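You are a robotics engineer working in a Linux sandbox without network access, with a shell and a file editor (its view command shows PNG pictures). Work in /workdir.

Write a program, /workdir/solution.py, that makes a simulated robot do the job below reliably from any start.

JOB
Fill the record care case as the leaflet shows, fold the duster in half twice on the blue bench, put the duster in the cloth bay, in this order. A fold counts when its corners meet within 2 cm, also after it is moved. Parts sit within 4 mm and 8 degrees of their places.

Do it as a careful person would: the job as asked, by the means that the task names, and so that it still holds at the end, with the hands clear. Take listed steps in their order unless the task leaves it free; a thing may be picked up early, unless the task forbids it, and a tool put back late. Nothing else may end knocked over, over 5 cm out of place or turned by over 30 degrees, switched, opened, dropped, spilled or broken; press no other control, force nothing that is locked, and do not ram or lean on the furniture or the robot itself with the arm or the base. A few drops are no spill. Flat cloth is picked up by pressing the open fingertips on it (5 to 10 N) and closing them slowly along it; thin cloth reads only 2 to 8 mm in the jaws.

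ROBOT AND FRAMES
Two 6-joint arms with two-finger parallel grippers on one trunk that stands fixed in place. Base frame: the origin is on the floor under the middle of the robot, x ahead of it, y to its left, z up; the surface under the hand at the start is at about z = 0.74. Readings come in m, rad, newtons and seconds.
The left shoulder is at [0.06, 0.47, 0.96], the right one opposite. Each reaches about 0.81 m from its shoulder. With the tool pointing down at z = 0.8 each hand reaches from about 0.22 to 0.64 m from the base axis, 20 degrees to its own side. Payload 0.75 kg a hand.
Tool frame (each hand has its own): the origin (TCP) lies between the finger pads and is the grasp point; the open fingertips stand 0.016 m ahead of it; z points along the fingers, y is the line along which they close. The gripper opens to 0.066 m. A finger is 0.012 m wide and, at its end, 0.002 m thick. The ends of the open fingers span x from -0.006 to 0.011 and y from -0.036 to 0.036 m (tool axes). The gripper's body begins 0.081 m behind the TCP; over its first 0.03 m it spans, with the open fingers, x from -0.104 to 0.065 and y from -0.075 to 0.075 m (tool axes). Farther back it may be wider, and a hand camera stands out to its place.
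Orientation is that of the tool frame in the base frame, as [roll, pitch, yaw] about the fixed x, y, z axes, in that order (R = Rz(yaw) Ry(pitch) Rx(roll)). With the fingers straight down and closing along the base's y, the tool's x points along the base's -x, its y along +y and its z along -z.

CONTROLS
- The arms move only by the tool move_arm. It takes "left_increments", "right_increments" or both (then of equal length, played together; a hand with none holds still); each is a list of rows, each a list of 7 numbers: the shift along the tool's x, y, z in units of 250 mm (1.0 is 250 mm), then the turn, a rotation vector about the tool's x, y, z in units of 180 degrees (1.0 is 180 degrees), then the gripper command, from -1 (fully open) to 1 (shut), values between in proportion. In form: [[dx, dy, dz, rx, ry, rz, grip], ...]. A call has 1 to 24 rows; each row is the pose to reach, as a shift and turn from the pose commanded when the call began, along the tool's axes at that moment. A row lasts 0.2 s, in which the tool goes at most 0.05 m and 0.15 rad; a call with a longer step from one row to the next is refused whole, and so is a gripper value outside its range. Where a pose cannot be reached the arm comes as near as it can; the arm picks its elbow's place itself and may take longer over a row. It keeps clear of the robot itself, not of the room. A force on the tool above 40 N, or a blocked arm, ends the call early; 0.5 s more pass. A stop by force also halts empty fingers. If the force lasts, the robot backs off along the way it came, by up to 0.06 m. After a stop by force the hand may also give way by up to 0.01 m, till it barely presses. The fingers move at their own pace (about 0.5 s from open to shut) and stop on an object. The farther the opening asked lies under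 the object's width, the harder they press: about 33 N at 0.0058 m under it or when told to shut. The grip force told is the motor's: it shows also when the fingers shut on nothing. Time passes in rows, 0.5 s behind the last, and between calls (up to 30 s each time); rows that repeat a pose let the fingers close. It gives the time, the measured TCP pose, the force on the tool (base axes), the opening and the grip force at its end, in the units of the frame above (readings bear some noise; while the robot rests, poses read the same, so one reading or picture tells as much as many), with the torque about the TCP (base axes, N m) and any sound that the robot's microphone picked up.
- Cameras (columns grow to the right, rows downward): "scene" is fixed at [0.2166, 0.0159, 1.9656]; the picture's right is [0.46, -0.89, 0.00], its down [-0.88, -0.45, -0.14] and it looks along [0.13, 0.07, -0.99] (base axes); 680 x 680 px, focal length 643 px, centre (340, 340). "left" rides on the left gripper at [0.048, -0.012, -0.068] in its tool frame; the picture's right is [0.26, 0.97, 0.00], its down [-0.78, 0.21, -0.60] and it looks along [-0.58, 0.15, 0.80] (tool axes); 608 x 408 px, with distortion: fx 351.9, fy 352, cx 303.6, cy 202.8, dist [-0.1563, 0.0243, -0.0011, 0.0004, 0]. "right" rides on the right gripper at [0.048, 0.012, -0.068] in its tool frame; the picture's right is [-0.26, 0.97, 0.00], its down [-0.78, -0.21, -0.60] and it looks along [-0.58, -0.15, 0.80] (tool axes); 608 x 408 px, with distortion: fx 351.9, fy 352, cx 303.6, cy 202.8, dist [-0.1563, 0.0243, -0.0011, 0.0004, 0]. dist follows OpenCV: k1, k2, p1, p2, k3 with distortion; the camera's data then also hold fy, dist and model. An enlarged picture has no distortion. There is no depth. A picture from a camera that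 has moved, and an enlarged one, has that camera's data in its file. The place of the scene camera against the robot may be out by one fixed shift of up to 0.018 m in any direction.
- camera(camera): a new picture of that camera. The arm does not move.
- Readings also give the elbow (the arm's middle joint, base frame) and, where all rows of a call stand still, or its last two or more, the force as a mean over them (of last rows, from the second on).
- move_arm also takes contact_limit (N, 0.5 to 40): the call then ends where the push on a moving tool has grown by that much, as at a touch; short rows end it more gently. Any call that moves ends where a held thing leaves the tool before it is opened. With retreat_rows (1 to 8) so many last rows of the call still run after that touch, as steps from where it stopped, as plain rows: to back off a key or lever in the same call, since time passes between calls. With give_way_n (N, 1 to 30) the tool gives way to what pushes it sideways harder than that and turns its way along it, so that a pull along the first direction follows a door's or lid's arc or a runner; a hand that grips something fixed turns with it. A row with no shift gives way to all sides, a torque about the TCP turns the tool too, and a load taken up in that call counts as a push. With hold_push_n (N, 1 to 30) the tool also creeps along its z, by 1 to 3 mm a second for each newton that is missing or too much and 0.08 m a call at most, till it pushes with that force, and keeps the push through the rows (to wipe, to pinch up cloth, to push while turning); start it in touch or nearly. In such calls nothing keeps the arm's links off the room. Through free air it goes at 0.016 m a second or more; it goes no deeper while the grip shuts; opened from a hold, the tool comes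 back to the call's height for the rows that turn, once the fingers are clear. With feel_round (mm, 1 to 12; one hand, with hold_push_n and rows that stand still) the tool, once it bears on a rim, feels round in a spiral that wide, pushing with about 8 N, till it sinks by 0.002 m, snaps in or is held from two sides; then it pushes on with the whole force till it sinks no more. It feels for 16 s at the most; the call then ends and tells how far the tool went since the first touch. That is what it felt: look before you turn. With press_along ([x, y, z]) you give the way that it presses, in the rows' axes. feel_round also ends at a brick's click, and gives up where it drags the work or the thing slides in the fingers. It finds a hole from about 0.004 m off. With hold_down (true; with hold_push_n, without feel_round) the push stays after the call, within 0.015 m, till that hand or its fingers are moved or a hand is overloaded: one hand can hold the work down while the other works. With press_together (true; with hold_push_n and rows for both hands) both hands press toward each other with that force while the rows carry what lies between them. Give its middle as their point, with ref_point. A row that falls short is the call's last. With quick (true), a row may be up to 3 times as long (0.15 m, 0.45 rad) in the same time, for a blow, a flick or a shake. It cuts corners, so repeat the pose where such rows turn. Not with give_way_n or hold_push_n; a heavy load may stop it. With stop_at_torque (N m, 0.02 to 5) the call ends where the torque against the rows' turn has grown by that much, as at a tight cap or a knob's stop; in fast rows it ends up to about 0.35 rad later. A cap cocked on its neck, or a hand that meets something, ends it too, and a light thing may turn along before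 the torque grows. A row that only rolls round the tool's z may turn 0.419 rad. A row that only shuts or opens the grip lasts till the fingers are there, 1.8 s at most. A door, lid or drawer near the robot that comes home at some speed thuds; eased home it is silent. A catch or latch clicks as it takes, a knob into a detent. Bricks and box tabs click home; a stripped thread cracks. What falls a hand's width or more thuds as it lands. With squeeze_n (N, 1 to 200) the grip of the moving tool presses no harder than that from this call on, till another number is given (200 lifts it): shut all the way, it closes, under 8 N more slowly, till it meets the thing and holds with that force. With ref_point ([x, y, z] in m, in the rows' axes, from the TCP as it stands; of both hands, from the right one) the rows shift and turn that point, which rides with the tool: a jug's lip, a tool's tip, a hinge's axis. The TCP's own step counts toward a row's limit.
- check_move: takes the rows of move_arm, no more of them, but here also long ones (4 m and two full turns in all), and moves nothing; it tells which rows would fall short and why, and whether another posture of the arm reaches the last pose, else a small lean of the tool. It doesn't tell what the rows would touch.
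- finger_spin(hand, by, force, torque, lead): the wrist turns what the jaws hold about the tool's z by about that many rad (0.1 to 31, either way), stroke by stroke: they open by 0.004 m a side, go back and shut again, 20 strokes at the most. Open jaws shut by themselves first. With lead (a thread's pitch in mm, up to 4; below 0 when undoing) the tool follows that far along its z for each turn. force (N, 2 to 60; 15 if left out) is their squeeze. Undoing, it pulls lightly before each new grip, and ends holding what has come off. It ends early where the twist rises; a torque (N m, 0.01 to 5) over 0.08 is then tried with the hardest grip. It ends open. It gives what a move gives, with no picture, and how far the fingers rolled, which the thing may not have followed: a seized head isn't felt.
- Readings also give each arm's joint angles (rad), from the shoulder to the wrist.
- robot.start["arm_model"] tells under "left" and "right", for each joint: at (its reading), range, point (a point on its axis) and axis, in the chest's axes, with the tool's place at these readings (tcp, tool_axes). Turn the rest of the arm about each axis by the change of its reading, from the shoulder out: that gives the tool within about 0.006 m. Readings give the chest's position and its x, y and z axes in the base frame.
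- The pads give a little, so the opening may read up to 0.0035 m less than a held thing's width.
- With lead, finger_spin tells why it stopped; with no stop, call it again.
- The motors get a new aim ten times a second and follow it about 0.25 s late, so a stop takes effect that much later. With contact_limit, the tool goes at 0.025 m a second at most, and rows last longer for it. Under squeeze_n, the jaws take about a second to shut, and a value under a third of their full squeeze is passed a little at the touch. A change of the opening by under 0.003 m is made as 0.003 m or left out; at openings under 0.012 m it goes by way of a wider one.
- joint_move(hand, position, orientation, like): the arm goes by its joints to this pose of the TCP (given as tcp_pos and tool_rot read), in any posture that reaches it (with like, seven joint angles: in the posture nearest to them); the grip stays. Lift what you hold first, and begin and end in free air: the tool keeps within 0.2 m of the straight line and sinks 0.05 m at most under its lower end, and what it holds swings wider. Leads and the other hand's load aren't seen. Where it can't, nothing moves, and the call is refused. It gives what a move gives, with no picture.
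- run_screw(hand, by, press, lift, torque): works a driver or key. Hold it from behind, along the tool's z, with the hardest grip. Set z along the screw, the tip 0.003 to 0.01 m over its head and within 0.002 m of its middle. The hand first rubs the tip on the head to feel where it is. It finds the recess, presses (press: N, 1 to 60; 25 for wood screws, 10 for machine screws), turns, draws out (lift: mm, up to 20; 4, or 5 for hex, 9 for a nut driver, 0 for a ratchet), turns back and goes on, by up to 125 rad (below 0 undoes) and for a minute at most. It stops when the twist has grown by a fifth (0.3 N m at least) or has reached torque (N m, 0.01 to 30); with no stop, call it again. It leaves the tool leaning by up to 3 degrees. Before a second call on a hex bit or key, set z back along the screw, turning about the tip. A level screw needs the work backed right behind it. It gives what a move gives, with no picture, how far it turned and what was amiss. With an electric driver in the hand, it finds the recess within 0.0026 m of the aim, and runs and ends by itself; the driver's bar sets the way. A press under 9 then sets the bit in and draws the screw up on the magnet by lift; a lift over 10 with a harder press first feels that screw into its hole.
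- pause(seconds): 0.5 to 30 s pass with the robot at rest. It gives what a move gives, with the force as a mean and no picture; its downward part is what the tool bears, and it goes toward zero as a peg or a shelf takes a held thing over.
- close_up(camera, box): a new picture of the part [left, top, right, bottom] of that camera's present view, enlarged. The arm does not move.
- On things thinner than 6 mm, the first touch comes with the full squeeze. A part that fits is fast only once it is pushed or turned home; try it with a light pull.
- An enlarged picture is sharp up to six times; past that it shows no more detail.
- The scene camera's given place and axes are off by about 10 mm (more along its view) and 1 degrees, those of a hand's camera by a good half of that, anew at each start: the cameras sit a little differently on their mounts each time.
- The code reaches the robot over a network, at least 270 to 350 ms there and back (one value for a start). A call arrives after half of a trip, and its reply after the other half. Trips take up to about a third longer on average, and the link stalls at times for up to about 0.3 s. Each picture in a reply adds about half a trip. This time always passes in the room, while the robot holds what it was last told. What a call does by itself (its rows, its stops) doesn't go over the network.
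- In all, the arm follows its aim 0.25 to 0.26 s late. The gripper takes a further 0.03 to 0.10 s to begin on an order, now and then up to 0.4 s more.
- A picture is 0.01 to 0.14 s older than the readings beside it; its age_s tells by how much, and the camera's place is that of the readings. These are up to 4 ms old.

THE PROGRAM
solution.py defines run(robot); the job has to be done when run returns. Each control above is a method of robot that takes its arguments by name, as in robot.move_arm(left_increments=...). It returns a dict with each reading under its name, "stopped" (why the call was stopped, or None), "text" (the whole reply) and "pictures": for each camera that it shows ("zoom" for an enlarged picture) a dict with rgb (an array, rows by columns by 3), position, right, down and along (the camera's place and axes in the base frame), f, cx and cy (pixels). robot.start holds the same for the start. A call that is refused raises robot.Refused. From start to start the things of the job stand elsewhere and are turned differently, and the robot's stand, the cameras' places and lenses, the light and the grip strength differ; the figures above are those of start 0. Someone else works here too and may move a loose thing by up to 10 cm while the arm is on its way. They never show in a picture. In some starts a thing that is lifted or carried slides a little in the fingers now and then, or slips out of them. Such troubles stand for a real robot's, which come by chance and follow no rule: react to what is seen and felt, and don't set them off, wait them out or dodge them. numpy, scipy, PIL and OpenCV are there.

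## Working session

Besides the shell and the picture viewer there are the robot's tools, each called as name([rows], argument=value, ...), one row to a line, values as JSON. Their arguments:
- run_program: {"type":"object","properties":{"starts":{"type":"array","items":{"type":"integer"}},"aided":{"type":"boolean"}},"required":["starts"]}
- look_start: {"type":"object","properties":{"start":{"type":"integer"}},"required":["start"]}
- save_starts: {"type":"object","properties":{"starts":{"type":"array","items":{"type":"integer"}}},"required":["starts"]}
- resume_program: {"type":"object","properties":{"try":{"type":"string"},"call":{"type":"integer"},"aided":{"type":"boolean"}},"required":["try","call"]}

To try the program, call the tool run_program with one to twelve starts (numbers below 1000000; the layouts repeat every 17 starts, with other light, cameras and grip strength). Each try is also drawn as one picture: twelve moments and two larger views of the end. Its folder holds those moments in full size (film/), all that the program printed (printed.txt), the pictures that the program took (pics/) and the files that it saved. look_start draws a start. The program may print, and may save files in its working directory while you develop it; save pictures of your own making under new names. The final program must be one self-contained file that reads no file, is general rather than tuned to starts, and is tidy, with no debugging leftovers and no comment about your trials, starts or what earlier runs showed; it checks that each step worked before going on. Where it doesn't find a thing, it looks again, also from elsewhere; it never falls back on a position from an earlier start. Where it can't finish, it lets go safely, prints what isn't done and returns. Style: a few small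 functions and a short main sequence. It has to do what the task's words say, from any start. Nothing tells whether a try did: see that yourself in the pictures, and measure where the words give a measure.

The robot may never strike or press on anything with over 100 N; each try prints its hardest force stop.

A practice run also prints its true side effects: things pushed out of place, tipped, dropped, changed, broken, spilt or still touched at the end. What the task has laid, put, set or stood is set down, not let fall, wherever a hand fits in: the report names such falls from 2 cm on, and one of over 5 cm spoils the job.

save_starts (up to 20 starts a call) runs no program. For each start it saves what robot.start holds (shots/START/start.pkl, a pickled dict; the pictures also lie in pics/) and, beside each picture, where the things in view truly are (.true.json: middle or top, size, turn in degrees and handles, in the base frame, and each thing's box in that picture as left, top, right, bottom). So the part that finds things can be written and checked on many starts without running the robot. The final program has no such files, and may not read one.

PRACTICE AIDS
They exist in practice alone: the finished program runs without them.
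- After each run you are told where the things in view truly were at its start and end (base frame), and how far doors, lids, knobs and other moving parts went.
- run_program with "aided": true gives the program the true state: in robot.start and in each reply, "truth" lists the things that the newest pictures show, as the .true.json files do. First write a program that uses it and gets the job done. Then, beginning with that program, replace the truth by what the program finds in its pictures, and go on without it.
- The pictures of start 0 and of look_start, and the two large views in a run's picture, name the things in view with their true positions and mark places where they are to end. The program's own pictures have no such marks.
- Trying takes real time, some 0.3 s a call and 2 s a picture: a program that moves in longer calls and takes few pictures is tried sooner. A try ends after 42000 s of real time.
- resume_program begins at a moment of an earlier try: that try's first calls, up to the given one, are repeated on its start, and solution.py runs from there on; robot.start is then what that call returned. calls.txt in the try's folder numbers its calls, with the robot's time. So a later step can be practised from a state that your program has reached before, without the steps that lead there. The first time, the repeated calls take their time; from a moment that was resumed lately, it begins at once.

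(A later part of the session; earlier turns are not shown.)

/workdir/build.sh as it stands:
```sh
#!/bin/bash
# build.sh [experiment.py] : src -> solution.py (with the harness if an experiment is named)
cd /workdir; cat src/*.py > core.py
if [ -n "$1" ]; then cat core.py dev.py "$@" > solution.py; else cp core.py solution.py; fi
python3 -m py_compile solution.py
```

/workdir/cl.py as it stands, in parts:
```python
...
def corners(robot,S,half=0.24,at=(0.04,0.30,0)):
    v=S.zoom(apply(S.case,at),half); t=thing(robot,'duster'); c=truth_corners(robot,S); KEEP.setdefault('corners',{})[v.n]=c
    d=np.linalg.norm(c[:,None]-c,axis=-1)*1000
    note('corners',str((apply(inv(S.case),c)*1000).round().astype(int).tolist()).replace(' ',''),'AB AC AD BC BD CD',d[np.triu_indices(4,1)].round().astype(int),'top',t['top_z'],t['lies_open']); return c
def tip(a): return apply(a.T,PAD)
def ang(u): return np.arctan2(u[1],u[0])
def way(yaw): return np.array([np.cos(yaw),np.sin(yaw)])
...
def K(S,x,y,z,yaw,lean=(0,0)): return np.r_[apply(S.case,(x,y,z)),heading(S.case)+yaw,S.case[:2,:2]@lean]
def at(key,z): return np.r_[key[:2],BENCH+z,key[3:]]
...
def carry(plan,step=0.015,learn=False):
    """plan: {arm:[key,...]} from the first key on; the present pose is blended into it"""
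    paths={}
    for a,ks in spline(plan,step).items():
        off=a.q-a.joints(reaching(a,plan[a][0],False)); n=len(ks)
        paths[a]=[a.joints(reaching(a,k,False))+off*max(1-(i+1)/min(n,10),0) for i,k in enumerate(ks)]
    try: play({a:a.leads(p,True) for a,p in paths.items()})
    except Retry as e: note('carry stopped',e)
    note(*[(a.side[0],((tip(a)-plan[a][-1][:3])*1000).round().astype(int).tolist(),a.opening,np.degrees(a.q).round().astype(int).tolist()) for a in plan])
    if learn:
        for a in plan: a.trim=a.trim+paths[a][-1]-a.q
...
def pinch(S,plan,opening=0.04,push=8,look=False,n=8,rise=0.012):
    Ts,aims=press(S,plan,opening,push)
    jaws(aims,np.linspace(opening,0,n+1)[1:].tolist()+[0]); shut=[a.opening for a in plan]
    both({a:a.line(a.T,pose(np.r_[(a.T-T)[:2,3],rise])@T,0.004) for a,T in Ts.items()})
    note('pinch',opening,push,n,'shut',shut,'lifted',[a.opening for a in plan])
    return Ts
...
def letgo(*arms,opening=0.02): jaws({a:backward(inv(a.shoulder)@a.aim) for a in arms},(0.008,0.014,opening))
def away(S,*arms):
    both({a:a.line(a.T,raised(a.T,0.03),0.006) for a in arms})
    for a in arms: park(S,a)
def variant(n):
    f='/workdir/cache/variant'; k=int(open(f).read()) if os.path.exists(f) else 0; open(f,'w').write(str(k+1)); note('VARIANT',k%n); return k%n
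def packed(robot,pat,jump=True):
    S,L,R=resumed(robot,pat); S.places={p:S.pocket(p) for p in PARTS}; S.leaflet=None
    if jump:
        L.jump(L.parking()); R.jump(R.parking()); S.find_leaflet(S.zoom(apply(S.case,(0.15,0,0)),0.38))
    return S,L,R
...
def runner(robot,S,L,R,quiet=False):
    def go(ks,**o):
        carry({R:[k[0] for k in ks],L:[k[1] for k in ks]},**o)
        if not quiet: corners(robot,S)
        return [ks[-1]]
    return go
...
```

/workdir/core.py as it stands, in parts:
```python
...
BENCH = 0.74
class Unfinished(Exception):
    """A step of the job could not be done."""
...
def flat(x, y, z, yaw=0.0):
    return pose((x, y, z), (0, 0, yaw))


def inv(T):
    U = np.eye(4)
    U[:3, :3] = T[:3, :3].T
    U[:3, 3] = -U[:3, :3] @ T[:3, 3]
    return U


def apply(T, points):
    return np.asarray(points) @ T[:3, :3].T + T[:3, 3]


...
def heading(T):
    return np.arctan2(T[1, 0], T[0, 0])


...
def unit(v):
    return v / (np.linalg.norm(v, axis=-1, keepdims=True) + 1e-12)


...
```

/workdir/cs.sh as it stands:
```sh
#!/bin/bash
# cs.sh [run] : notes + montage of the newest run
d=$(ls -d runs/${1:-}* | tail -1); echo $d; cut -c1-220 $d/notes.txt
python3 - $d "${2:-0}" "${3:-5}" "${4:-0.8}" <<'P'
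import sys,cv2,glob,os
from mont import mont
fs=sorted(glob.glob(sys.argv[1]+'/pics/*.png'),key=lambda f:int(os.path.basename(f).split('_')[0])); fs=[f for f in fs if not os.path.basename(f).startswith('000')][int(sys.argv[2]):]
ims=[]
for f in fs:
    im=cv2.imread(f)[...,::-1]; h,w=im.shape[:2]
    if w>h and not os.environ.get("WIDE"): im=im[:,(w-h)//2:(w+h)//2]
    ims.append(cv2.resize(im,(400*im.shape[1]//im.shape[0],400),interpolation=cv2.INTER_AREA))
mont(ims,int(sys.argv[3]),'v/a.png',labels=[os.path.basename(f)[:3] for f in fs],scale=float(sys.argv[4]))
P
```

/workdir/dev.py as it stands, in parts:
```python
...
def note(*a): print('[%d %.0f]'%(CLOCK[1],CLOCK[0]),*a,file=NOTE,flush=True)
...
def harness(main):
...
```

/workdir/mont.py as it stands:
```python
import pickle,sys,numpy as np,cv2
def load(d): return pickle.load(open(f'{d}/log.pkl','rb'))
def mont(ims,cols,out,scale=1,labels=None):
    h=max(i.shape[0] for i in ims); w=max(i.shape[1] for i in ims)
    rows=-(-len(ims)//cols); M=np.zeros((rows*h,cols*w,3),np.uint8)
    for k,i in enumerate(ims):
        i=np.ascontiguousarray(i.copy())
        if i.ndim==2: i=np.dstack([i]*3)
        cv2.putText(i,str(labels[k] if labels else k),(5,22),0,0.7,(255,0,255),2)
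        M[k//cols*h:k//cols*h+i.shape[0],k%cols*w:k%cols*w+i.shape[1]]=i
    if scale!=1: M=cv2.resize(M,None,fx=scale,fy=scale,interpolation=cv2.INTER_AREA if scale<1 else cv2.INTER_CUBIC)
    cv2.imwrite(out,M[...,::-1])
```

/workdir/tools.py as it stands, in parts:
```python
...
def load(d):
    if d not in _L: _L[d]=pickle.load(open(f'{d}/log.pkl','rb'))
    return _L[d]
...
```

View /workdir/v/a.png

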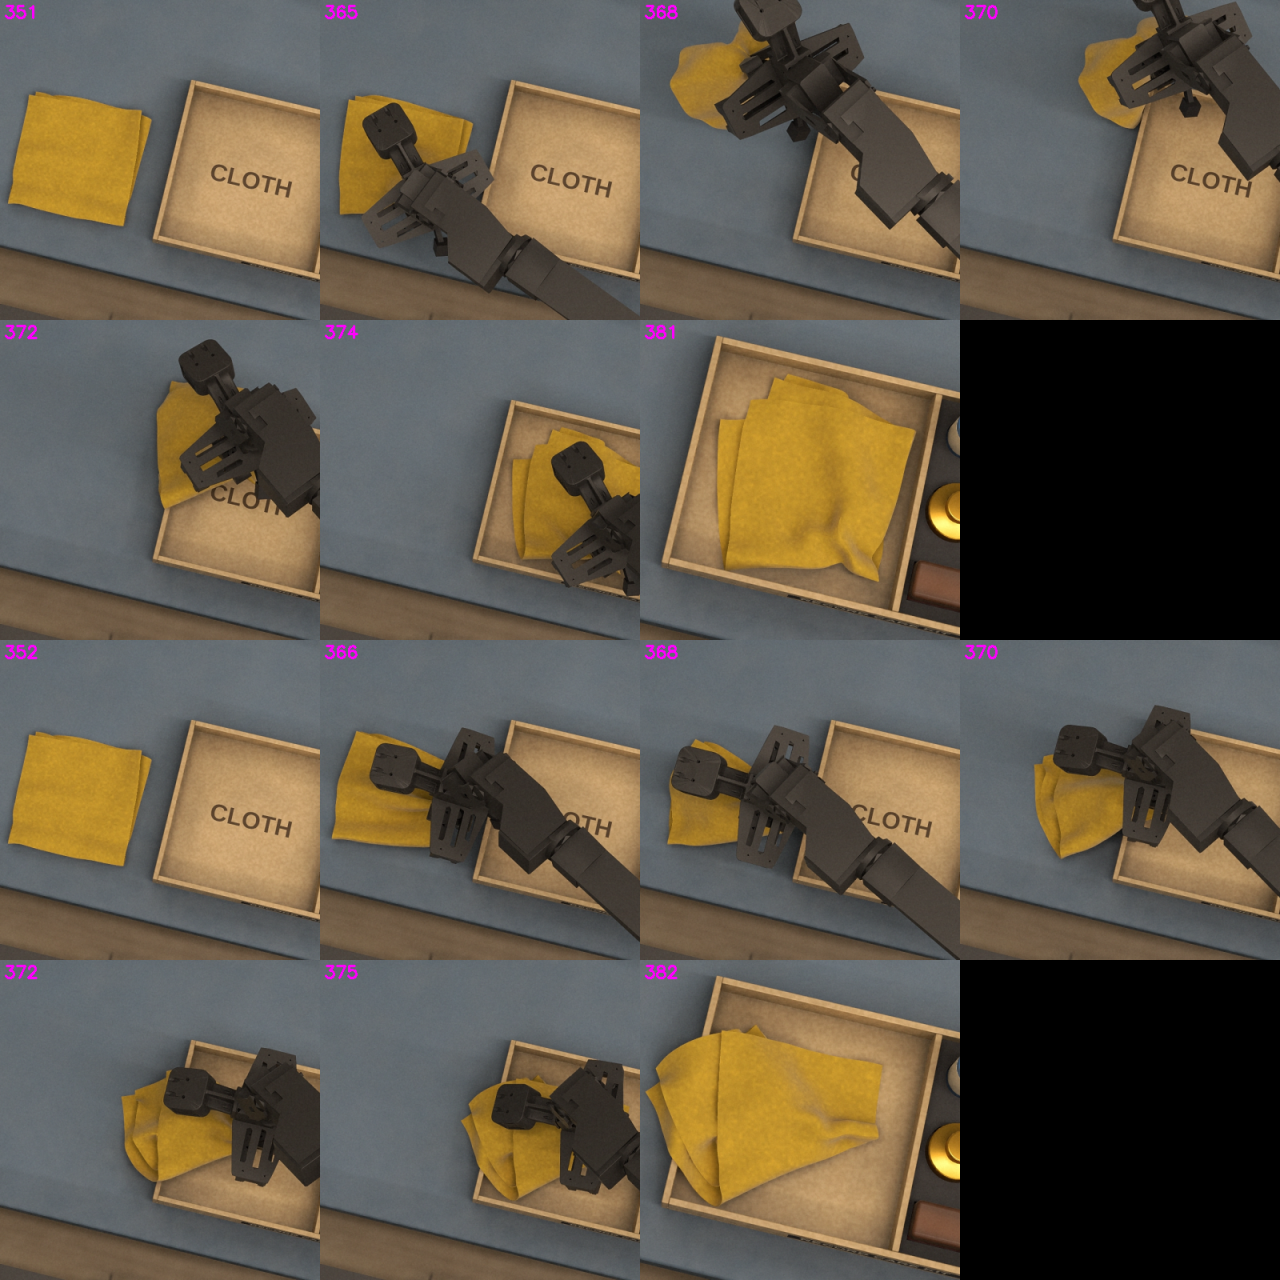

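```bash
cd /workdir
cat > e28.py <<'E'
def main(robot):
    S,L,R=packed(robot,'034_start25'); V=variant(2)
    look=lambda: corners(robot,S,0.2,(0,0.2,0))
    c=look(); x0,y0=apply(inv(S.case),c.mean(0))[:2]
    def go(*ks):
        carry({L:list(ks)}); look(); return ks[-1]
    q=np.pi/4; yaw=-3*q
    k=K(S,x0-0.011,y0-0.011,-0.002,yaw)
    pinch(S,{L:k},0.066,4); look(); L.look()
    k=go(k,K(S,x0-0.03,y0-0.03,0.10,yaw),K(S,x0-0.075,y0-0.09,0.24,yaw))
    if V==0:
        k=go(k,K(S,-0.05,0.04,0.24,yaw),K(S,-0.05,0.04,0.195,yaw))
        k=go(k,K(S,-0.035,0.055,0.15,yaw),K(S,0.01,0.095,0.08,yaw))
        k=go(k,K(S,0.05,0.135,0.025,yaw),K(S,0.063,0.147,0.008,yaw))
    else:
        yaw=-q
        k=go(k,K(S,-0.06,0.14,0.24,yaw),K(S,0,0.084,0.24,0),K(S,0.07,0.15,0.24,q),K(S,0.06,0.145,0.195,q)); yaw=q
        k=go(k,K(S,0.035,0.12,0.15,yaw),K(S,-0.01,0.075,0.08,yaw))
        k=go(k,K(S,-0.05,0.035,0.025,yaw),K(S,-0.063,0.021,0.008,yaw))
    letgo(L); away(S,L); corners(robot,S,0.14,(0,0.084,0))
run=harness(main)
E
echo 0 > cache/variant; ./build.sh cl.py e28.py
```

```text
(no output)
```

resume_program(try="050_start25", call=292, aided=true)

```text
start 25: the program ran to its end; ended at 804 s after 34 calls; force stops 0; side effects: none; picture: runs/053_start25/film.png
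truly, at the start (base frame, m): wash bottle middle [0.616, -0.142, 0.788], turned -70.0 degrees; stylus fluid bottle middle [0.6, -0.244, 0.771], turned -57.0 degrees; stylus brush middle [0.507, -0.371, 0.761], turned -93.0 degrees; record weight middle [0.55, -0.088, 0.762], turned -85.0 degrees; single adapter middle [0.551, -0.167, 0.754], turned -82.0 degrees; bubble level middle [0.548, -0.248, 0.753], turned -85.0 degrees; record brush middle [0.567, 0.009, 0.755], turned -91.0 degrees; spare stylus pod middle [0.62, -0.322, 0.756], turned -108.0 degrees; duster middle [0.47, 0.271, 0.742], its own corners [[0.301, 0.39, 0.741], [0.341, 0.115, 0.741], [0.637, 0.146, 0.741], [0.594, 0.438, 0.741]], 98% lying open; blue bench top [0.625, 0.1, 0.74], turned -90.0 degrees; cloth bay top [0.4, -0.071, 0.746], turned -90.0 degrees; record care case middle [0.4, -0.155, 0.755], turned -90.0 degrees
truly, at the end (base frame, m): wash bottle middle [0.465, -0.201, 0.794], turned -99.0 degrees; stylus fluid bottle middle [0.466, -0.257, 0.777], turned -57.0 degrees; stylus brush middle [0.466, -0.309, 0.767], turned 58.0 degrees; record weight middle [0.4, -0.204, 0.768], turned -39.0 degrees; single adapter middle [0.401, -0.264, 0.76], turned -35.0 degrees; bubble level middle [0.401, -0.313, 0.759], turned 6.0 degrees; record brush middle [0.334, -0.224, 0.761], turned 90.0 degrees; spare stylus pod middle [0.335, -0.308, 0.762], turned 90.0 degrees; duster middle [0.393, -0.061, 0.762], its own corners [[0.472, 0.017, 0.756], [0.426, -0.034, 0.747], [0.471, -0.001, 0.747], [0.467, 0.011, 0.752]], 19% lying open; blue bench top [0.625, 0.1, 0.74], turned -90.0 degrees; cloth bay top [0.4, -0.071, 0.746], turned -90.0 degrees
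```

```bash
cd /workdir && ./cs.sh 053 2 4 0.8
```

```text
runs/053_start25
[3 742] VARIANT 0
[4 742] corners [[41,379,9],[41,369,1],[41,364,2],[47,372,7]] AB AC AD BC BD CD [13 17  9  5  9 11] top 0.76 0.27
[17 768] pinch 0.066 4 8 shut [0.0032] lifted [0.003]
[18 768] corners [[46,372,27],[32,373,1],[43,365,11],[44,367,19]] AB AC AD BC BD CD [30 18 10 17 22  8] top 0.78 0.22
[20 774] ('l', [0, 2, 0], 0.003, [-47, 20, 74, -2, 86, 87])
[21 774] corners [[-22,298,255],[-22,328,24],[-24,291,239],[-23,292,246]] AB AC AD BC BD CD [233  18  11 218 225   7] top 1.006 0.11
[22 780] ('l', [0, 1, -1], 0.003, [-63, 47, 42, -2, 66, 70])
[23 780] corners [[-40,61,204],[-20,91,7],[-41,49,191],[-41,53,197]] AB AC AD BC BD CD [200  18  11 190 195   7] top 0.959 0.14
[24 784] ('l', [1, 2, 2], 0.003, [-56, 57, 41, -2, 68, 78])
[25 784] corners [[21,114,95],[5,108,7],[20,105,80],[20,108,87]] AB AC AD BC BD CD [90 18 10 75 81  8] top 0.848 0.18
[26 788] ('l', [0, 0, 0], 0.003, [-49, 64, 42, -2, 64, 85])
[27 788] corners [[73,164,21],[26,121,7],[72,155,6],[72,158,13]] AB AC AD BC BD CD [65 18 10 57 59  8] top 0.792 0.18
[34 803] corners [[72,172,16],[26,121,7],[71,154,7],[67,166,12]] AB AC AD BC BD CD [69 20  9 56 61 14] top 0.79 0.19
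[34 803] cpu 0.7420499379999999
```

View /workdir/v/a.png

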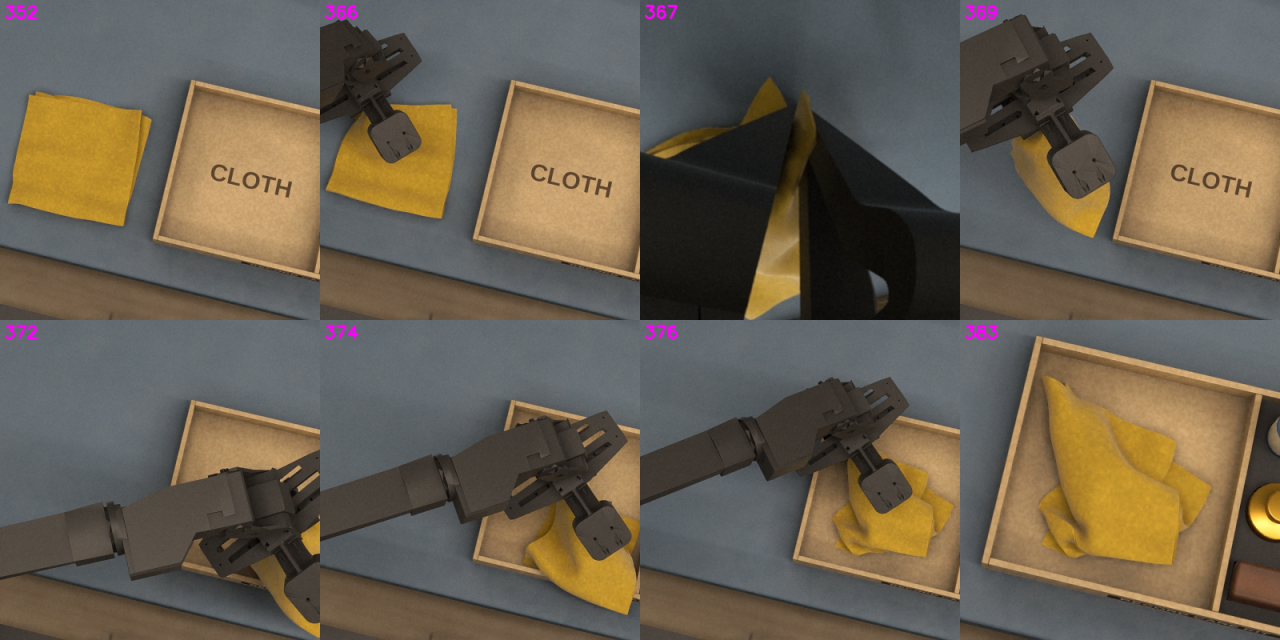

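```bash
cd /workdir
cat >> cl.py <<'E'
def fold2y(robot,S,L,R,quiet=False,opening=0.066,push=8,inset=0.012,back=0.3):
    A,B,C,D=c=corners(robot,S); u=unit((A+D-B-C)*(1,1,0)); v=np.cross((0,0,1),u); go=runner(robot,S,L,R,quiet)
    M=c.mean(0); O=M-0.145*v
    kr=np.r_[(O+inset*v)[:2],BENCH,ang(v),0.45*v[:2]]; kl=np.r_[(M-inset*v)[:2],BENCH,ang(v),-0.2*v[:2]]
    pinch(S,{R:kr,L:kl},opening,push,n=12); corners(robot,S)
    if min(L.opening,R.opening)<0.0008: raise Unfinished('missed')
    kr[:3],kl[:3]=tip(R),tip(L); w=np.linalg.norm(kr[:2]-kl[:2]); note('w',w)
    def line(x,y,z,phi,b=0): return [K(S,x+s*w*np.cos(phi),y+s*w*np.sin(phi),z,phi,way(phi)*(-0.2 if s else 0.45)+b*way(phi+np.pi/2)) for s in (0,1)]
    ks=go([(kr,kl),(at(kr,0.15),at(kl,0.15))],learn=True); x=-0.085; x0,y0=apply(inv(S.case),kr[:3])[:2]; p0=ang(v)-heading(S.case)
    ks=go(ks+[line(x0+(x-x0)*k,y0+(0.39-y0)*k*k,0.15,p0+(0.2-p0)*k,back*k) for k in np.linspace(0,1,7)[1:]])
    ks=go(ks+[line(x,0.385,0.11,0.2,back),line(x+0.005,0.33,0.055,0.15,back)])
    ks=go(ks+[line(x+0.01,0.285,0.015,0.08,back),line(x+0.015,0.265,0.003,0.04,back)])
    ks=go(ks+[line(x+0.02,0.24,0.002,0,back)])
    letgo(L,R); away(S,L,R)
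E
cat > e29.py <<'E'
def main(robot):
    S,L,R=packed(robot,'034_start25')
    fold2y(robot,S,L,R); corners(robot,S,0.12,(0,0.29,0))
run=harness(main)
E
./build.sh cl.py e29.py
```

```text
(no output)
```

resume_program(try="044_start25", call=234, aided=true)

```text
start 25: the program ran to its end; ended at 670 s after 32 calls; force stops 0; side effects: rk cloth is still touched; picture: runs/054_start25/film.png
truly, at the start (base frame, m): wash bottle middle [0.616, -0.142, 0.788], turned -70.0 degrees; stylus fluid bottle middle [0.6, -0.244, 0.771], turned -57.0 degrees; stylus brush middle [0.507, -0.371, 0.761], turned -93.0 degrees; record weight middle [0.55, -0.088, 0.762], turned -85.0 degrees; single adapter middle [0.551, -0.167, 0.754], turned -82.0 degrees; bubble level middle [0.548, -0.248, 0.753], turned -85.0 degrees; record brush middle [0.567, 0.009, 0.755], turned -91.0 degrees; spare stylus pod middle [0.62, -0.322, 0.756], turned -108.0 degrees; duster middle [0.47, 0.271, 0.742], its own corners [[0.301, 0.39, 0.741], [0.341, 0.115, 0.741], [0.637, 0.146, 0.741], [0.594, 0.438, 0.741]], 98% lying open; blue bench top [0.625, 0.1, 0.74], turned -90.0 degrees; cloth bay top [0.4, -0.071, 0.746], turned -90.0 degrees; record care case middle [0.4, -0.155, 0.755], turned -90.0 degrees
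truly, at the end (base frame, m): wash bottle middle [0.465, -0.201, 0.794], turned -99.0 degrees; stylus fluid bottle middle [0.466, -0.257, 0.777], turned -57.0 degrees; stylus brush middle [0.466, -0.309, 0.767], turned 58.0 degrees; record weight middle [0.4, -0.204, 0.768], turned -39.0 degrees; single adapter middle [0.401, -0.264, 0.76], turned -35.0 degrees; bubble level middle [0.401, -0.313, 0.759], turned 6.0 degrees; record brush middle [0.334, -0.224, 0.761], turned 90.0 degrees; spare stylus pod middle [0.335, -0.308, 0.762], turned 90.0 degrees; duster middle [0.39, 0.164, 0.745], its own corners [[0.464, 0.224, 0.741], [0.458, 0.235, 0.742], [0.446, 0.249, 0.741], [0.457, 0.234, 0.741]], 24% lying open; blue bench top [0.625, 0.1, 0.74], turned -90.0 degrees; cloth bay top [0.4, -0.071, 0.746], turned -90.0 degrees; record care case middle [0.4, -0.155, 0.755], turned -90.0 degrees; leaflet middle [0.765, -0.087, 0.873], turned -93.0 degrees
olution.py", line 1392, in fold2y
    ks=go(ks+[line(x+0.02,0.24,0.002,0,back)])
  File "solution.py", line 1349, in go
    carry({R:[k[0] for k in ks],L:[k[1] for k in ks]},**o)
    ~~~~~^^^^^^^^^^^^^^^^^^^^^^^^^^^^^^^^^^^^^^^^^^^^^^^^^
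  File "solution.py", line 1294, in carry
    paths[a]=[a.joints(reaching(a,k,False))+off*max(1-(i+1)/min(n,10),0) for i,k in enumerate(ks)]
                       ~~~~~~~~^^^^^^^^^^^
  File "solution.py", line 1281, in reaching
    raise Unfinished('reach %s %s'%(a.side,key))
<run_path>.Unfinished: reach left [ 0.4473  0.1225  0.7427  0.0467 -0.2138  0.2903]
```

```bash
cd /workdir && ./cs.sh 054 3 4 0.8; tail -1 runs/054*/calls.txt
```

```text
runs/054_start25
[4 611] corners [[184,360,2],[-115,365,1],[-116,364,1],[183,357,1]] AB AC AD BC BD CD [299 300   3   1 298 299] top 0.75 0.51
[23 652] pinch 0.066 8 12 shut [0.0022, 0.0025] lifted [0.0022, 0.0025]
[24 652] corners [[155,362,2],[-78,367,2],[-82,366,1],[154,362,1]] AB AC AD BC BD CD [233 237   1   4 232 236] top 0.783 0.41
[24 652] w 0.11350724191815183
[25 656] ('r', [0, 0, 7], 0.0022, [50, 52, 40, 18, 64, -42]) ('l', [-1, 0, 2], 0.0025, [-31, 22, 90, -13, 63, -115])
[26 656] corners [[53,362,34],[15,363,38],[21,351,20],[50,361,32]] AB AC AD BC BD CD [38 37  4 22 36 33] top 0.921 0.07
[27 662] ('r', [0, -1, 3], 0.0022, [72, 58, 41, -18, 33, 59]) ('l', [1, 0, 1], 0.0025, [-31, 32, 75, 2, 92, -42])
[28 662] corners [[39,405,31],[35,432,35],[22,423,17],[35,409,28]] AB AC AD BC BD CD [28 28  6 24 24 22] top 0.918 0.07
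[29 666] ('r', [1, -1, 2], 0.0022, [71, 63, 40, -16, 49, 67]) ('l', [0, 1, 1], 0.0025, [-37, 48, 65, 1, 87, -45])
[30 666] corners [[42,403,1],[35,440,10],[25,419,1],[34,409,1]] AB AC AD BC BD CD [39 23 10 25 32 13] top 0.822 0.18
[31 669] REPLY move_arm None ['left hand out of reach, approached as far as the arm can: row 9 (row 9: the arm would meet the other arm; short by 0.006 m and 0.14 rad)']
[31 669] carry stopped out of reach
[31 669] ('r', [-1, 0, 3], 0.0022, [69, 57, 60, -21, 42, 78]) ('l', [1, 1, 8], 0.0025, [-48, 64, 42, 14, 91, -54])
[32 669] corners [[64,379,1],[58,390,2],[46,404,1],[57,389,1]] AB AC AD BC BD CD [13 31 12 18  2 19] top 0.775 0.24
[32 669] Traceback (most recent call last):
  File "solution.py", line 1221, in run
    try: main(spy)
         ~~~~^^^^^
  File "solution.py", line 1396, in main
    fold2y(robot,S,L,R); corners(robot,S,0.12,(0,0.29,0))
    ~~~~~~^^^^^^^^^^^^^
  File "solution.py", line 1392, in fold2y
    ks=go(ks+[line(x+0.02,0.24,0.002,0,back)])
  File "solution.py", line 1349, in go
    carry({R:[k[0] for k in ks],L:[k[1] for k in ks]},**o)
    ~~~~~^^^^^^^^^^^^^^^^^^^^^^^^^^^^^^^^^^^^^^^^^^^^^^^^^
  File "solution.py", line 1294, in carry
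    paths[a]=[a.joints(reaching(a,k,False))+off*max(1-(i+1)/min(n,10),0) for i,k in enumerate(ks)]
                       ~~~~~~~~^^^^^^^^^^^
  File "solution.py", line 1281, in reaching
    raise Unfinished('reach %s %s'%(a.side,key))
<run_path>.Unfinished: reach left [ 0.4473  0.1225  0.7427  0.0467 -0.2138  0.2903]

[32 669] cpu 0.840640914
266 669.3 s close_up
```

View /workdir/v/a.png

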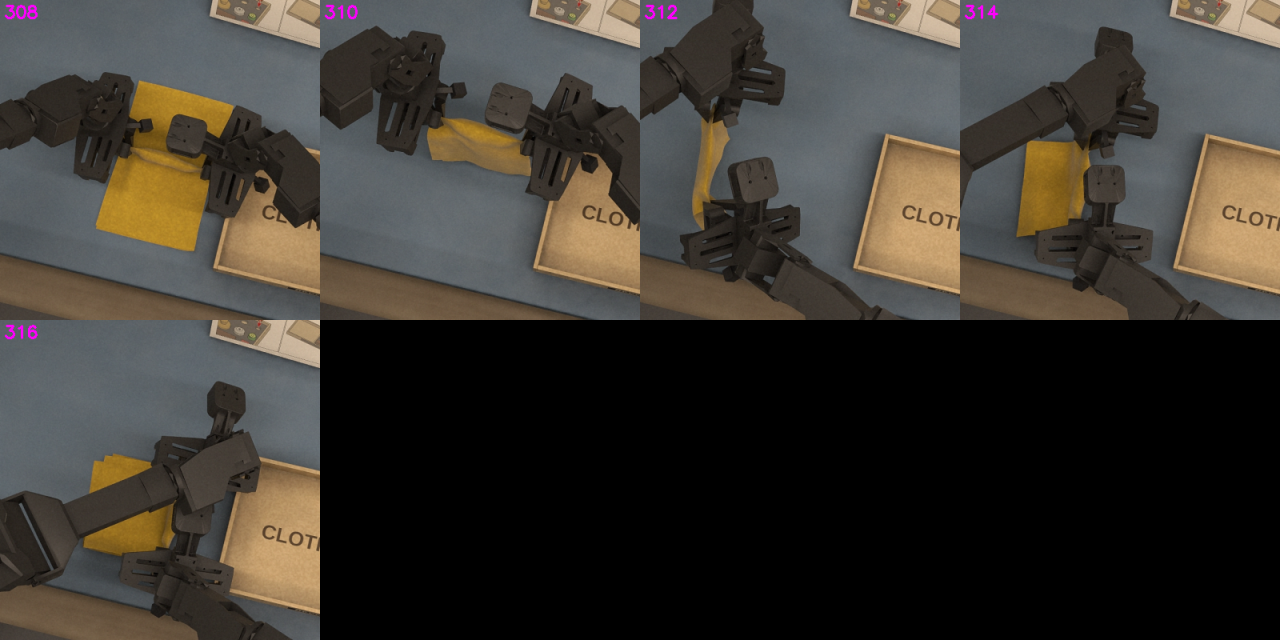

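```bash
cd /workdir
cat >> cl.py <<'E'
def fold2x(robot,S,L,R,opening=0.066,push=8,inset=0.012,back=0.0,n=12,lean=(0.45,-0.2)):
    A,B,C,D=c=corners(robot,S); u=unit((A+D-B-C)*(1,1,0)); v=np.cross((0,0,1),u); go=runner(robot,S,L,R,True)
    M=c.mean(0); O=M-0.145*v
    kr=np.r_[(O+inset*v)[:2],BENCH,ang(v),lean[0]*v[:2]]; kl=np.r_[(M-inset*v)[:2],BENCH,ang(v),lean[1]*v[:2]]
    pinch(S,{R:kr,L:kl},opening,push,n=n); corners(robot,S)
    if min(L.opening,R.opening)<0.0008: raise Unfinished('missed')
    kr[:3],kl[:3]=tip(R),tip(L); w=np.linalg.norm(kr[:2]-kl[:2])
    def line(x,z,b=0,y=0.24): return [K(S,x,y+s*w,z,np.pi/2,(b,lean[s])) for s in (0,1)]
    ks=go([(kr,kl),(at(kr,0.16),at(kl,0.16))],learn=True); corners(robot,S)
    ks=go(ks+[line(0.14,0.15),line(0.13,0.11,back),line(0.07,0.055,back),line(0.02,0.015,back),line(-0.005,0.003,back),line(-0.07,0.002,back)]); corners(robot,S)
    letgo(L,R); away(S,L,R)
E
sed -i "s/    note(\*\[(a.side\[0\],((tip(a)-plan\[a\]\[-1\]\[:3\])/    VERBOSE and note(*[(a.side[0],((tip(a)-plan[a][-1][:3])/" cl.py
cat > e30.py <<'E'
def main(robot):
    S,L,R=packed(robot,'034_start25')
    o=[dict(push=16,back=0.3),dict(push=16,opening=0.045,back=0.3),dict(push=8,n=2,back=0.3)][variant(3)]; note(o)
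    fold2x(robot,S,L,R,**o); corners(robot,S,0.12,(0,0.29,0))
run=harness(main)
E
echo 0 > cache/variant; ./build.sh cl.py e30.py
```

```text
(no output)
```

resume_program(try="044_start25", call=234, aided=true)

```text
start 25: the program ran to its end; ended at 692 s after 38 calls; force stops 0; side effects: none; picture: runs/055_start25/film.png
truly, at the start (base frame, m): wash bottle middle [0.616, -0.142, 0.788], turned -70.0 degrees; stylus fluid bottle middle [0.6, -0.244, 0.771], turned -57.0 degrees; stylus brush middle [0.507, -0.371, 0.761], turned -93.0 degrees; record weight middle [0.55, -0.088, 0.762], turned -85.0 degrees; single adapter middle [0.551, -0.167, 0.754], turned -82.0 degrees; bubble level middle [0.548, -0.248, 0.753], turned -85.0 degrees; record brush middle [0.567, 0.009, 0.755], turned -91.0 degrees; spare stylus pod middle [0.62, -0.322, 0.756], turned -108.0 degrees; duster middle [0.47, 0.271, 0.742], its own corners [[0.301, 0.39, 0.741], [0.341, 0.115, 0.741], [0.637, 0.146, 0.741], [0.594, 0.438, 0.741]], 98% lying open; blue bench top [0.625, 0.1, 0.74], turned -90.0 degrees; cloth bay top [0.4, -0.071, 0.746], turned -90.0 degrees; record care case middle [0.4, -0.155, 0.755], turned -90.0 degrees
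truly, at the end (base frame, m): wash bottle middle [0.465, -0.201, 0.794], turned -99.0 degrees; stylus fluid bottle middle [0.466, -0.257, 0.777], turned -57.0 degrees; stylus brush middle [0.466, -0.309, 0.767], turned 58.0 degrees; record weight middle [0.4, -0.204, 0.768], turned -39.0 degrees; single adapter middle [0.401, -0.264, 0.76], turned -35.0 degrees; bubble level middle [0.401, -0.313, 0.759], turned 6.0 degrees; record brush middle [0.334, -0.224, 0.761], turned 90.0 degrees; spare stylus pod middle [0.335, -0.308, 0.762], turned 90.0 degrees; duster middle [0.378, 0.145, 0.744], its own corners [[0.449, 0.221, 0.741], [0.434, 0.216, 0.741], [0.458, 0.199, 0.741], [0.45, 0.217, 0.741]], 26% lying open; blue bench top [0.625, 0.1, 0.74], turned -90.0 degrees; cloth bay top [0.4, -0.071, 0.746], turned -90.0 degrees
```

resume_program(try="044_start25", call=234, aided=true)

```text
start 25: the program ran to its end; ended at 692 s after 38 calls; force stops 0; side effects: none; picture: runs/056_start25/film.png
truly, at the start (base frame, m): wash bottle middle [0.616, -0.142, 0.788], turned -70.0 degrees; stylus fluid bottle middle [0.6, -0.244, 0.771], turned -57.0 degrees; stylus brush middle [0.507, -0.371, 0.761], turned -93.0 degrees; record weight middle [0.55, -0.088, 0.762], turned -85.0 degrees; single adapter middle [0.551, -0.167, 0.754], turned -82.0 degrees; bubble level middle [0.548, -0.248, 0.753], turned -85.0 degrees; record brush middle [0.567, 0.009, 0.755], turned -91.0 degrees; spare stylus pod middle [0.62, -0.322, 0.756], turned -108.0 degrees; duster middle [0.47, 0.271, 0.742], its own corners [[0.301, 0.39, 0.741], [0.341, 0.115, 0.741], [0.637, 0.146, 0.741], [0.594, 0.438, 0.741]], 98% lying open; blue bench top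 [0.625, 0.1, 0.74], turned -90.0 degrees; cloth bay top [0.4, -0.071, 0.746], turned -90.0 degrees; record care case middle [0.4, -0.155, 0.755], turned -90.0 degrees
truly, at the end (base frame, m): wash bottle middle [0.465, -0.201, 0.794], turned -99.0 degrees; stylus fluid bottle middle [0.466, -0.257, 0.777], turned -57.0 degrees; stylus brush middle [0.466, -0.309, 0.767], turned 58.0 degrees; record weight middle [0.4, -0.204, 0.768], turned -39.0 degrees; single adapter middle [0.401, -0.264, 0.76], turned -35.0 degrees; bubble level middle [0.401, -0.313, 0.759], turned 6.0 degrees; record brush middle [0.334, -0.224, 0.761], turned 90.0 degrees; spare stylus pod middle [0.335, -0.308, 0.762], turned 90.0 degrees; duster middle [0.39, 0.143, 0.745], its own corners [[0.465, 0.212, 0.744], [0.45, 0.206, 0.741], [0.462, 0.212, 0.741], [0.465, 0.209, 0.743]], 24% lying open; blue bench top [0.625, 0.1, 0.74], turned -90.0 degrees; cloth bay top [0.4, -0.071, 0.746], turned -90.0 degrees
```

resume_program(try="044_start25", call=234, aided=true)

```text
start 25: the program ran to its end; ended at 681 s after 28 calls; force stops 0; side effects: none; picture: runs/057_start25/film.png
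truly, at the start (base frame, m): wash bottle middle [0.616, -0.142, 0.788], turned -70.0 degrees; stylus fluid bottle middle [0.6, -0.244, 0.771], turned -57.0 degrees; stylus brush middle [0.507, -0.371, 0.761], turned -93.0 degrees; record weight middle [0.55, -0.088, 0.762], turned -85.0 degrees; single adapter middle [0.551, -0.167, 0.754], turned -82.0 degrees; bubble level middle [0.548, -0.248, 0.753], turned -85.0 degrees; record brush middle [0.567, 0.009, 0.755], turned -91.0 degrees; spare stylus pod middle [0.62, -0.322, 0.756], turned -108.0 degrees; duster middle [0.47, 0.271, 0.742], its own corners [[0.301, 0.39, 0.741], [0.341, 0.115, 0.741], [0.637, 0.146, 0.741], [0.594, 0.438, 0.741]], 98% lying open; blue bench top [0.625, 0.1, 0.74], turned -90.0 degrees; cloth bay top [0.4, -0.071, 0.746], turned -90.0 degrees; record care case middle [0.4, -0.155, 0.755], turned -90.0 degrees
truly, at the end (base frame, m): wash bottle middle [0.465, -0.201, 0.794], turned -99.0 degrees; stylus fluid bottle middle [0.466, -0.257, 0.777], turned -57.0 degrees; stylus brush middle [0.466, -0.309, 0.767], turned 58.0 degrees; record weight middle [0.4, -0.204, 0.768], turned -39.0 degrees; single adapter middle [0.401, -0.264, 0.76], turned -35.0 degrees; bubble level middle [0.401, -0.313, 0.759], turned 6.0 degrees; record brush middle [0.334, -0.224, 0.761], turned 90.0 degrees; spare stylus pod middle [0.335, -0.308, 0.762], turned 90.0 degrees; duster middle [0.382, 0.141, 0.743], its own corners [[0.453, 0.215, 0.743], [0.445, 0.211, 0.741], [0.464, 0.198, 0.741], [0.454, 0.212, 0.741]], 27% lying open; blue bench top [0.625, 0.1, 0.74], turned -90.0 degrees; cloth bay top [0.4, -0.071, 0.746], turned -90.0 degrees
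```

```bash
cd /workdir && for r in 055 056 057; do ./cs.sh $r 3 4 0.8 | grep -v "VARIANT\|cpu" | cut -c1-150; cp v/a.png v/$r.png; done; python3 -c "
import cv2,numpy as np
cv2.imwrite('v/a.png',np.vstack([cv2.imread('v/%s.png'%r) for r in ('055','056','057')]))"
```

```text
runs/055_start25
[3 611] {'push': 16, 'back': 0.3}
[4 611] corners [[184,360,2],[-115,365,1],[-116,364,1],[183,357,1]] AB AC AD BC BD CD [299 300   3   1 298 299] top 0.75 0.51
[15 640] REPLY move_arm stopped in row 1 (right hand): the held thing left the tool; the commanded pose is now the measured one ['stopped in row 1 (ri
[17 643] REPLY move_arm stopped in row 1 (left hand): the held thing left the tool; the commanded pose is now the measured one ['stopped in row 1 (lef
[23 653] pinch 0.066 16 12 shut [0.0025, 0.0027] lifted [0.0025, 0.0025]
[24 653] corners [[157,361,2],[-76,372,2],[-78,371,1],[159,358,1]] AB AC AD BC BD CD [233 235   4   2 235 237] top 0.778 0.4
[26 657] corners [[51,371,43],[26,371,43],[33,357,26],[49,369,38]] AB AC AD BC BD CD [25 28  6 23 24 23] top 0.925 0.07
[29 666] corners [[45,377,1],[30,370,1],[55,355,1],[45,373,1]] AB AC AD BC BD CD [17 24  4 29 15 21] top 0.773 0.23
[38 691] corners [[49,376,1],[34,371,1],[58,354,1],[50,372,1]] AB AC AD BC BD CD [16 24  4 29 16 20] top 0.758 0.26
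runs/056_start25
[3 611] {'push': 16, 'opening': 0.045, 'back': 0.3}
[4 611] corners [[184,360,2],[-115,365,1],[-116,364,1],[183,357,1]] AB AC AD BC BD CD [299 300   3   1 298 299] top 0.75 0.51
[12 636] REPLY move_arm stopped in row 1 (left hand): the held thing left the tool; the commanded pose is now the measured one ['stopped in row 1 (lef
[15 640] REPLY move_arm stopped in row 1 (left hand): the held thing left the tool; the commanded pose is now the measured one ['stopped in row 1 (lef
[18 645] REPLY move_arm stopped in row 1 (left hand): the held thing left the tool; the commanded pose is now the measured one ['stopped in row 1 (lef
[20 648] REPLY move_arm stopped in row 1 (right hand): the held thing left the tool; the commanded pose is now the measured one ['stopped in row 1 (ri
[23 653] pinch 0.045 16 12 shut [0.0025, 0.0035] lifted [0.0022, 0.0035]
[24 653] corners [[172,358,2],[-92,367,1],[-93,366,1],[171,357,1]] AB AC AD BC BD CD [264 265   2   1 263 264] top 0.767 0.45
[26 657] corners [[46,358,21],[25,359,23],[28,362,21],[43,363,20]] AB AC AD BC BD CD [21 18  6  5 19 15] top 0.911 0.07
[29 665] corners [[65,368,4],[49,361,1],[60,367,1],[65,364,2]] AB AC AD BC BD CD [18  6  4 13 16  6] top 0.762 0.24
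[38 691] corners [[65,367,4],[50,361,1],[62,367,1],[65,364,3]] AB AC AD BC BD CD [16  4  3 13 15  5] top 0.756 0.24
runs/057_start25
[3 611] {'push': 8, 'n': 2, 'back': 0.3}
[4 611] corners [[184,360,2],[-115,365,1],[-116,364,1],[183,357,1]] AB AC AD BC BD CD [299 300   3   1 298 299] top 0.75 0.51
[13 643] pinch 0.066 8 2 shut [0.0025, 0.0047] lifted [0.0025, 0.0027]
[14 643] corners [[157,359,2],[-79,365,2],[-88,360,1],[156,358,1]] AB AC AD BC BD CD [236 245   2  10 235 244] top 0.782 0.41
[16 647] corners [[51,368,46],[30,364,44],[37,350,26],[46,364,41]] AB AC AD BC BD CD [21 30  8 24 16 22] top 0.929 0.06
[19 655] corners [[51,371,2],[44,366,1],[63,354,1],[52,368,1]] AB AC AD BC BD CD [ 9 21  3 22  8 18] top 0.773 0.24
[28 680] corners [[53,370,3],[45,366,1],[64,353,1],[54,367,1]] AB AC AD BC BD CD [ 9 20  4 23  9 17] top 0.757 0.27
```

View /workdir/v/a.png

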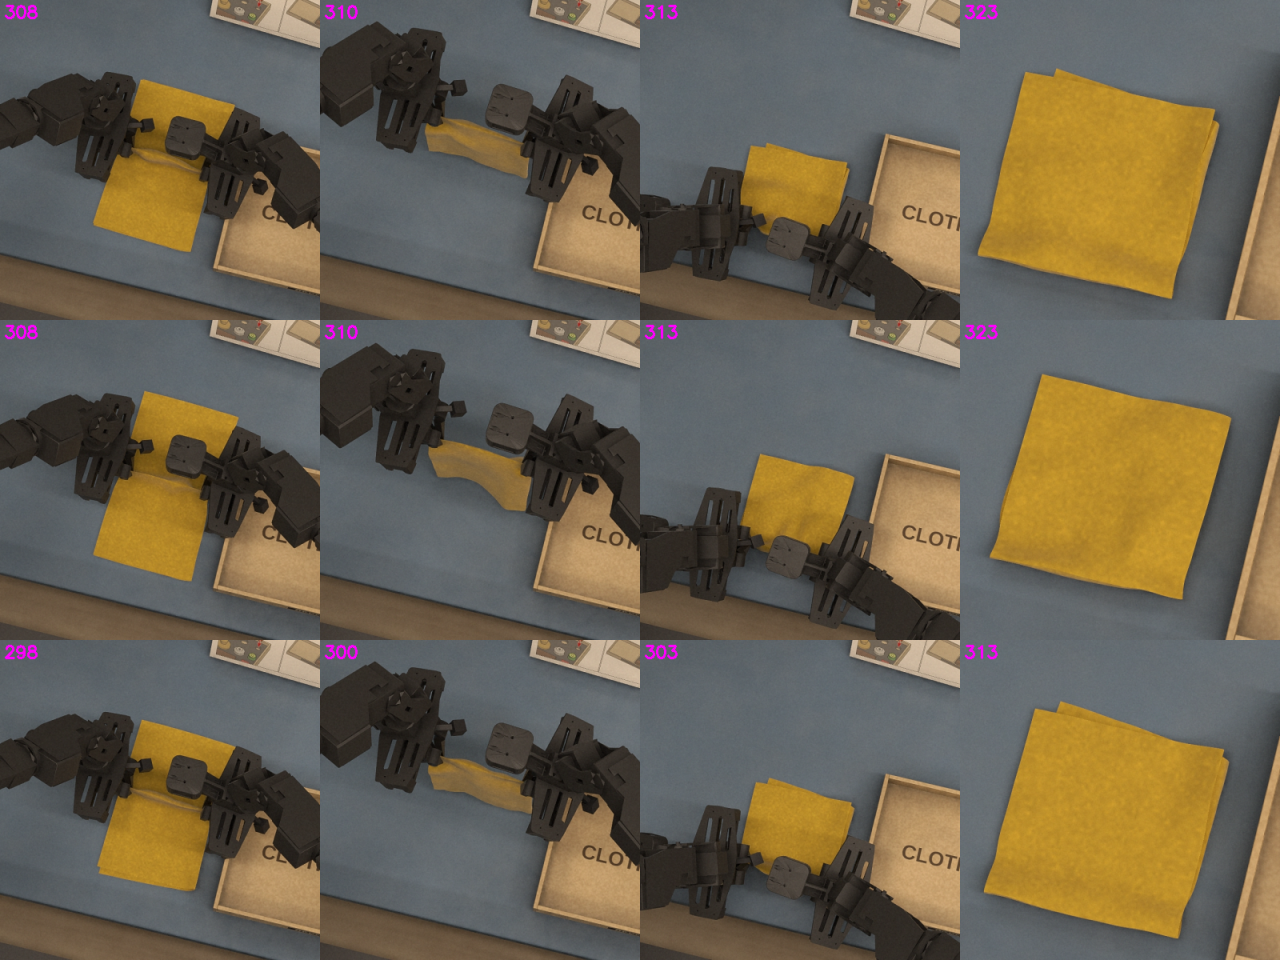

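```bash
cd /workdir
tail -1 runs/056*/calls.txt
```

```text
272 691.2 s close_up
```

```bash
cd /workdir && python3 - <<'P'
import pickle,numpy as np
for r in ('056','057'):
    D=pickle.load(open('runs/%s_start25/log.pkl'%r,'rb'))
    print(r,[(l['n'],round(l['r']['left_force'][2]),round(l['r']['right_force'][2]),l['r']['left_opening'],l['r']['right_opening']) for l in D['log'] if l['call']=='move_arm'][2:18])
P
cat > e31.py <<'E'
def main(robot):
    S,L,R=packed(robot,'034_start25'); V=variant(2)
    look=lambda: corners(robot,S,0.2,(0,0.2,0))
    c=look(); x0,y0=apply(inv(S.case),c.mean(0))[:2]-(0.145,0.072)
    def go(*ks):
        carry({L:list(ks)}); look(); return ks[-1]
    q=np.pi/2
    if V==0:
        yaw=0; k=K(S,x0+0.014,y0,0.002,yaw)
        pinch(S,{L:k},0.04,12); look()
        k=go(k,K(S,x0+0.03,y0,0.08,yaw),K(S,x0+0.08,y0,0.19,yaw))
        k=go(k,K(S,0.08,0.084,0.19,yaw),K(S,0.08,0.084,0.145,yaw))
        k=go(k,K(S,0.06,0.084,0.11,yaw),K(S,0.0,0.084,0.055,yaw),K(S,-0.04,0.084,0.02,yaw),K(S,-0.07,0.084,0.01,yaw))
    else:
        yaw=0; k=K(S,x0+0.014,y0,0.002,yaw)
        pinch(S,{L:k},0.04,12); look()
        k=go(k,K(S,x0+0.014,y0,0.02,yaw),K(S,x0-0.02,y0-0.01,0.03,0.3),K(S,x0-0.03,y0-0.04,0.05,0.9))
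        k=go(k,K(S,-0.07,0.2,0.07,1.5),K(S,-0.03,0.14,0.065,1.8))
        k=go(k,K(S,0,0.06,0.04,1.7),K(S,0.005,0.018,0.012,q,(0,-0.4)))
    letgo(L); away(S,L); corners(robot,S,0.14,(0,0.084,0))
run=harness(main)
E
echo 0 > cache/variant; ./build.sh cl.py e31.py
```

```text
056 [(7, 0, -1, 0.0445, 0.0455), (8, 1, -1, 0.0445, 0.0455), (9, 29, 24, 0.0445, 0.0445), (10, 26, 24, 0.0395, 0.04), (11, 26, 24, 0.0375, 0.0367), (12, 4, 2, 0.0325, 0.0338), (13, 30, 26, 0.029, 0.0283), (14, 30, 27, 0.0253, 0.026), (15, 3, 2, 0.0225, 0.0235), (16, 28, 27, 0.0185, 0.018), (17, 30, 25, 0.0145, 0.014), (18, 4, 2, 0.0143, 0.0107), (19, 27, 25, 0.007, 0.0065), (20, 4, 2, 0.0035, 0.0022), (21, 27, 21, 0.0035, 0.0025), (22, 30, 25, 0.0035, 0.0025)]
057 [(7, 1, -1, 0.066, 0.0655), (8, 1, -1, 0.066, 0.0655), (9, 19, 16, 0.066, 0.0658), (10, 16, 14, 0.0328, 0.033), (11, 15, 14, 0.0047, 0.0025), (12, 15, 16, 0.0047, 0.0025), (13, -1, -3, 0.0027, 0.0025), (15, 0, 3, 0.0027, 0.0025), (17, -3, -6, 0.003, 0.0025), (18, 2, -2, 0.003, 0.0025), (20, 2, 1, 0.008, 0.008), (21, 0, 0, 0.014, 0.014), (22, 2, 1, 0.02, 0.02), (23, -1, -2, 0.02, 0.02), (24, -7, -1, 0.02, 0.02), (25, -4, -1, 0.02, 0.02)]
```

resume_program(try="056_start25", call=272, aided=true)

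```text
start 25: the program ran to its end; ended at 761 s after 31 calls; force stops 0; side effects: none; picture: runs/058_start25/film.png
truly, at the start (base frame, m): wash bottle middle [0.616, -0.142, 0.788], turned -70.0 degrees; stylus fluid bottle middle [0.6, -0.244, 0.771], turned -57.0 degrees; stylus brush middle [0.507, -0.371, 0.761], turned -93.0 degrees; record weight middle [0.55, -0.088, 0.762], turned -85.0 degrees; single adapter middle [0.551, -0.167, 0.754], turned -82.0 degrees; bubble level middle [0.548, -0.248, 0.753], turned -85.0 degrees; record brush middle [0.567, 0.009, 0.755], turned -91.0 degrees; spare stylus pod middle [0.62, -0.322, 0.756], turned -108.0 degrees; duster middle [0.47, 0.271, 0.742], its own corners [[0.301, 0.39, 0.741], [0.341, 0.115, 0.741], [0.637, 0.146, 0.741], [0.594, 0.438, 0.741]], 98% lying open; blue bench top [0.625, 0.1, 0.74], turned -90.0 degrees; cloth bay top [0.4, -0.071, 0.746], turned -90.0 degrees; record care case middle [0.4, -0.155, 0.755], turned -90.0 degrees
truly, at the end (base frame, m): wash bottle middle [0.465, -0.201, 0.794], turned -99.0 degrees; stylus fluid bottle middle [0.466, -0.257, 0.777], turned -57.0 degrees; stylus brush middle [0.466, -0.309, 0.767], turned 58.0 degrees; record weight middle [0.4, -0.204, 0.768], turned -39.0 degrees; single adapter middle [0.401, -0.264, 0.76], turned -35.0 degrees; bubble level middle [0.401, -0.313, 0.759], turned 6.0 degrees; record brush middle [0.334, -0.224, 0.761], turned 90.0 degrees; spare stylus pod middle [0.335, -0.308, 0.762], turned 90.0 degrees; duster middle [0.418, -0.06, 0.761], its own corners [[0.45, -0.102, 0.766], [0.395, -0.026, 0.748], [0.524, 0.024, 0.749], [0.535, -0.089, 0.771]], 32% lying open; blue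 bench top [0.625, 0.1, 0.74], turned -90.0 degrees; cloth bay top [0.4, -0.071, 0.746], turned -90.0 degrees
```

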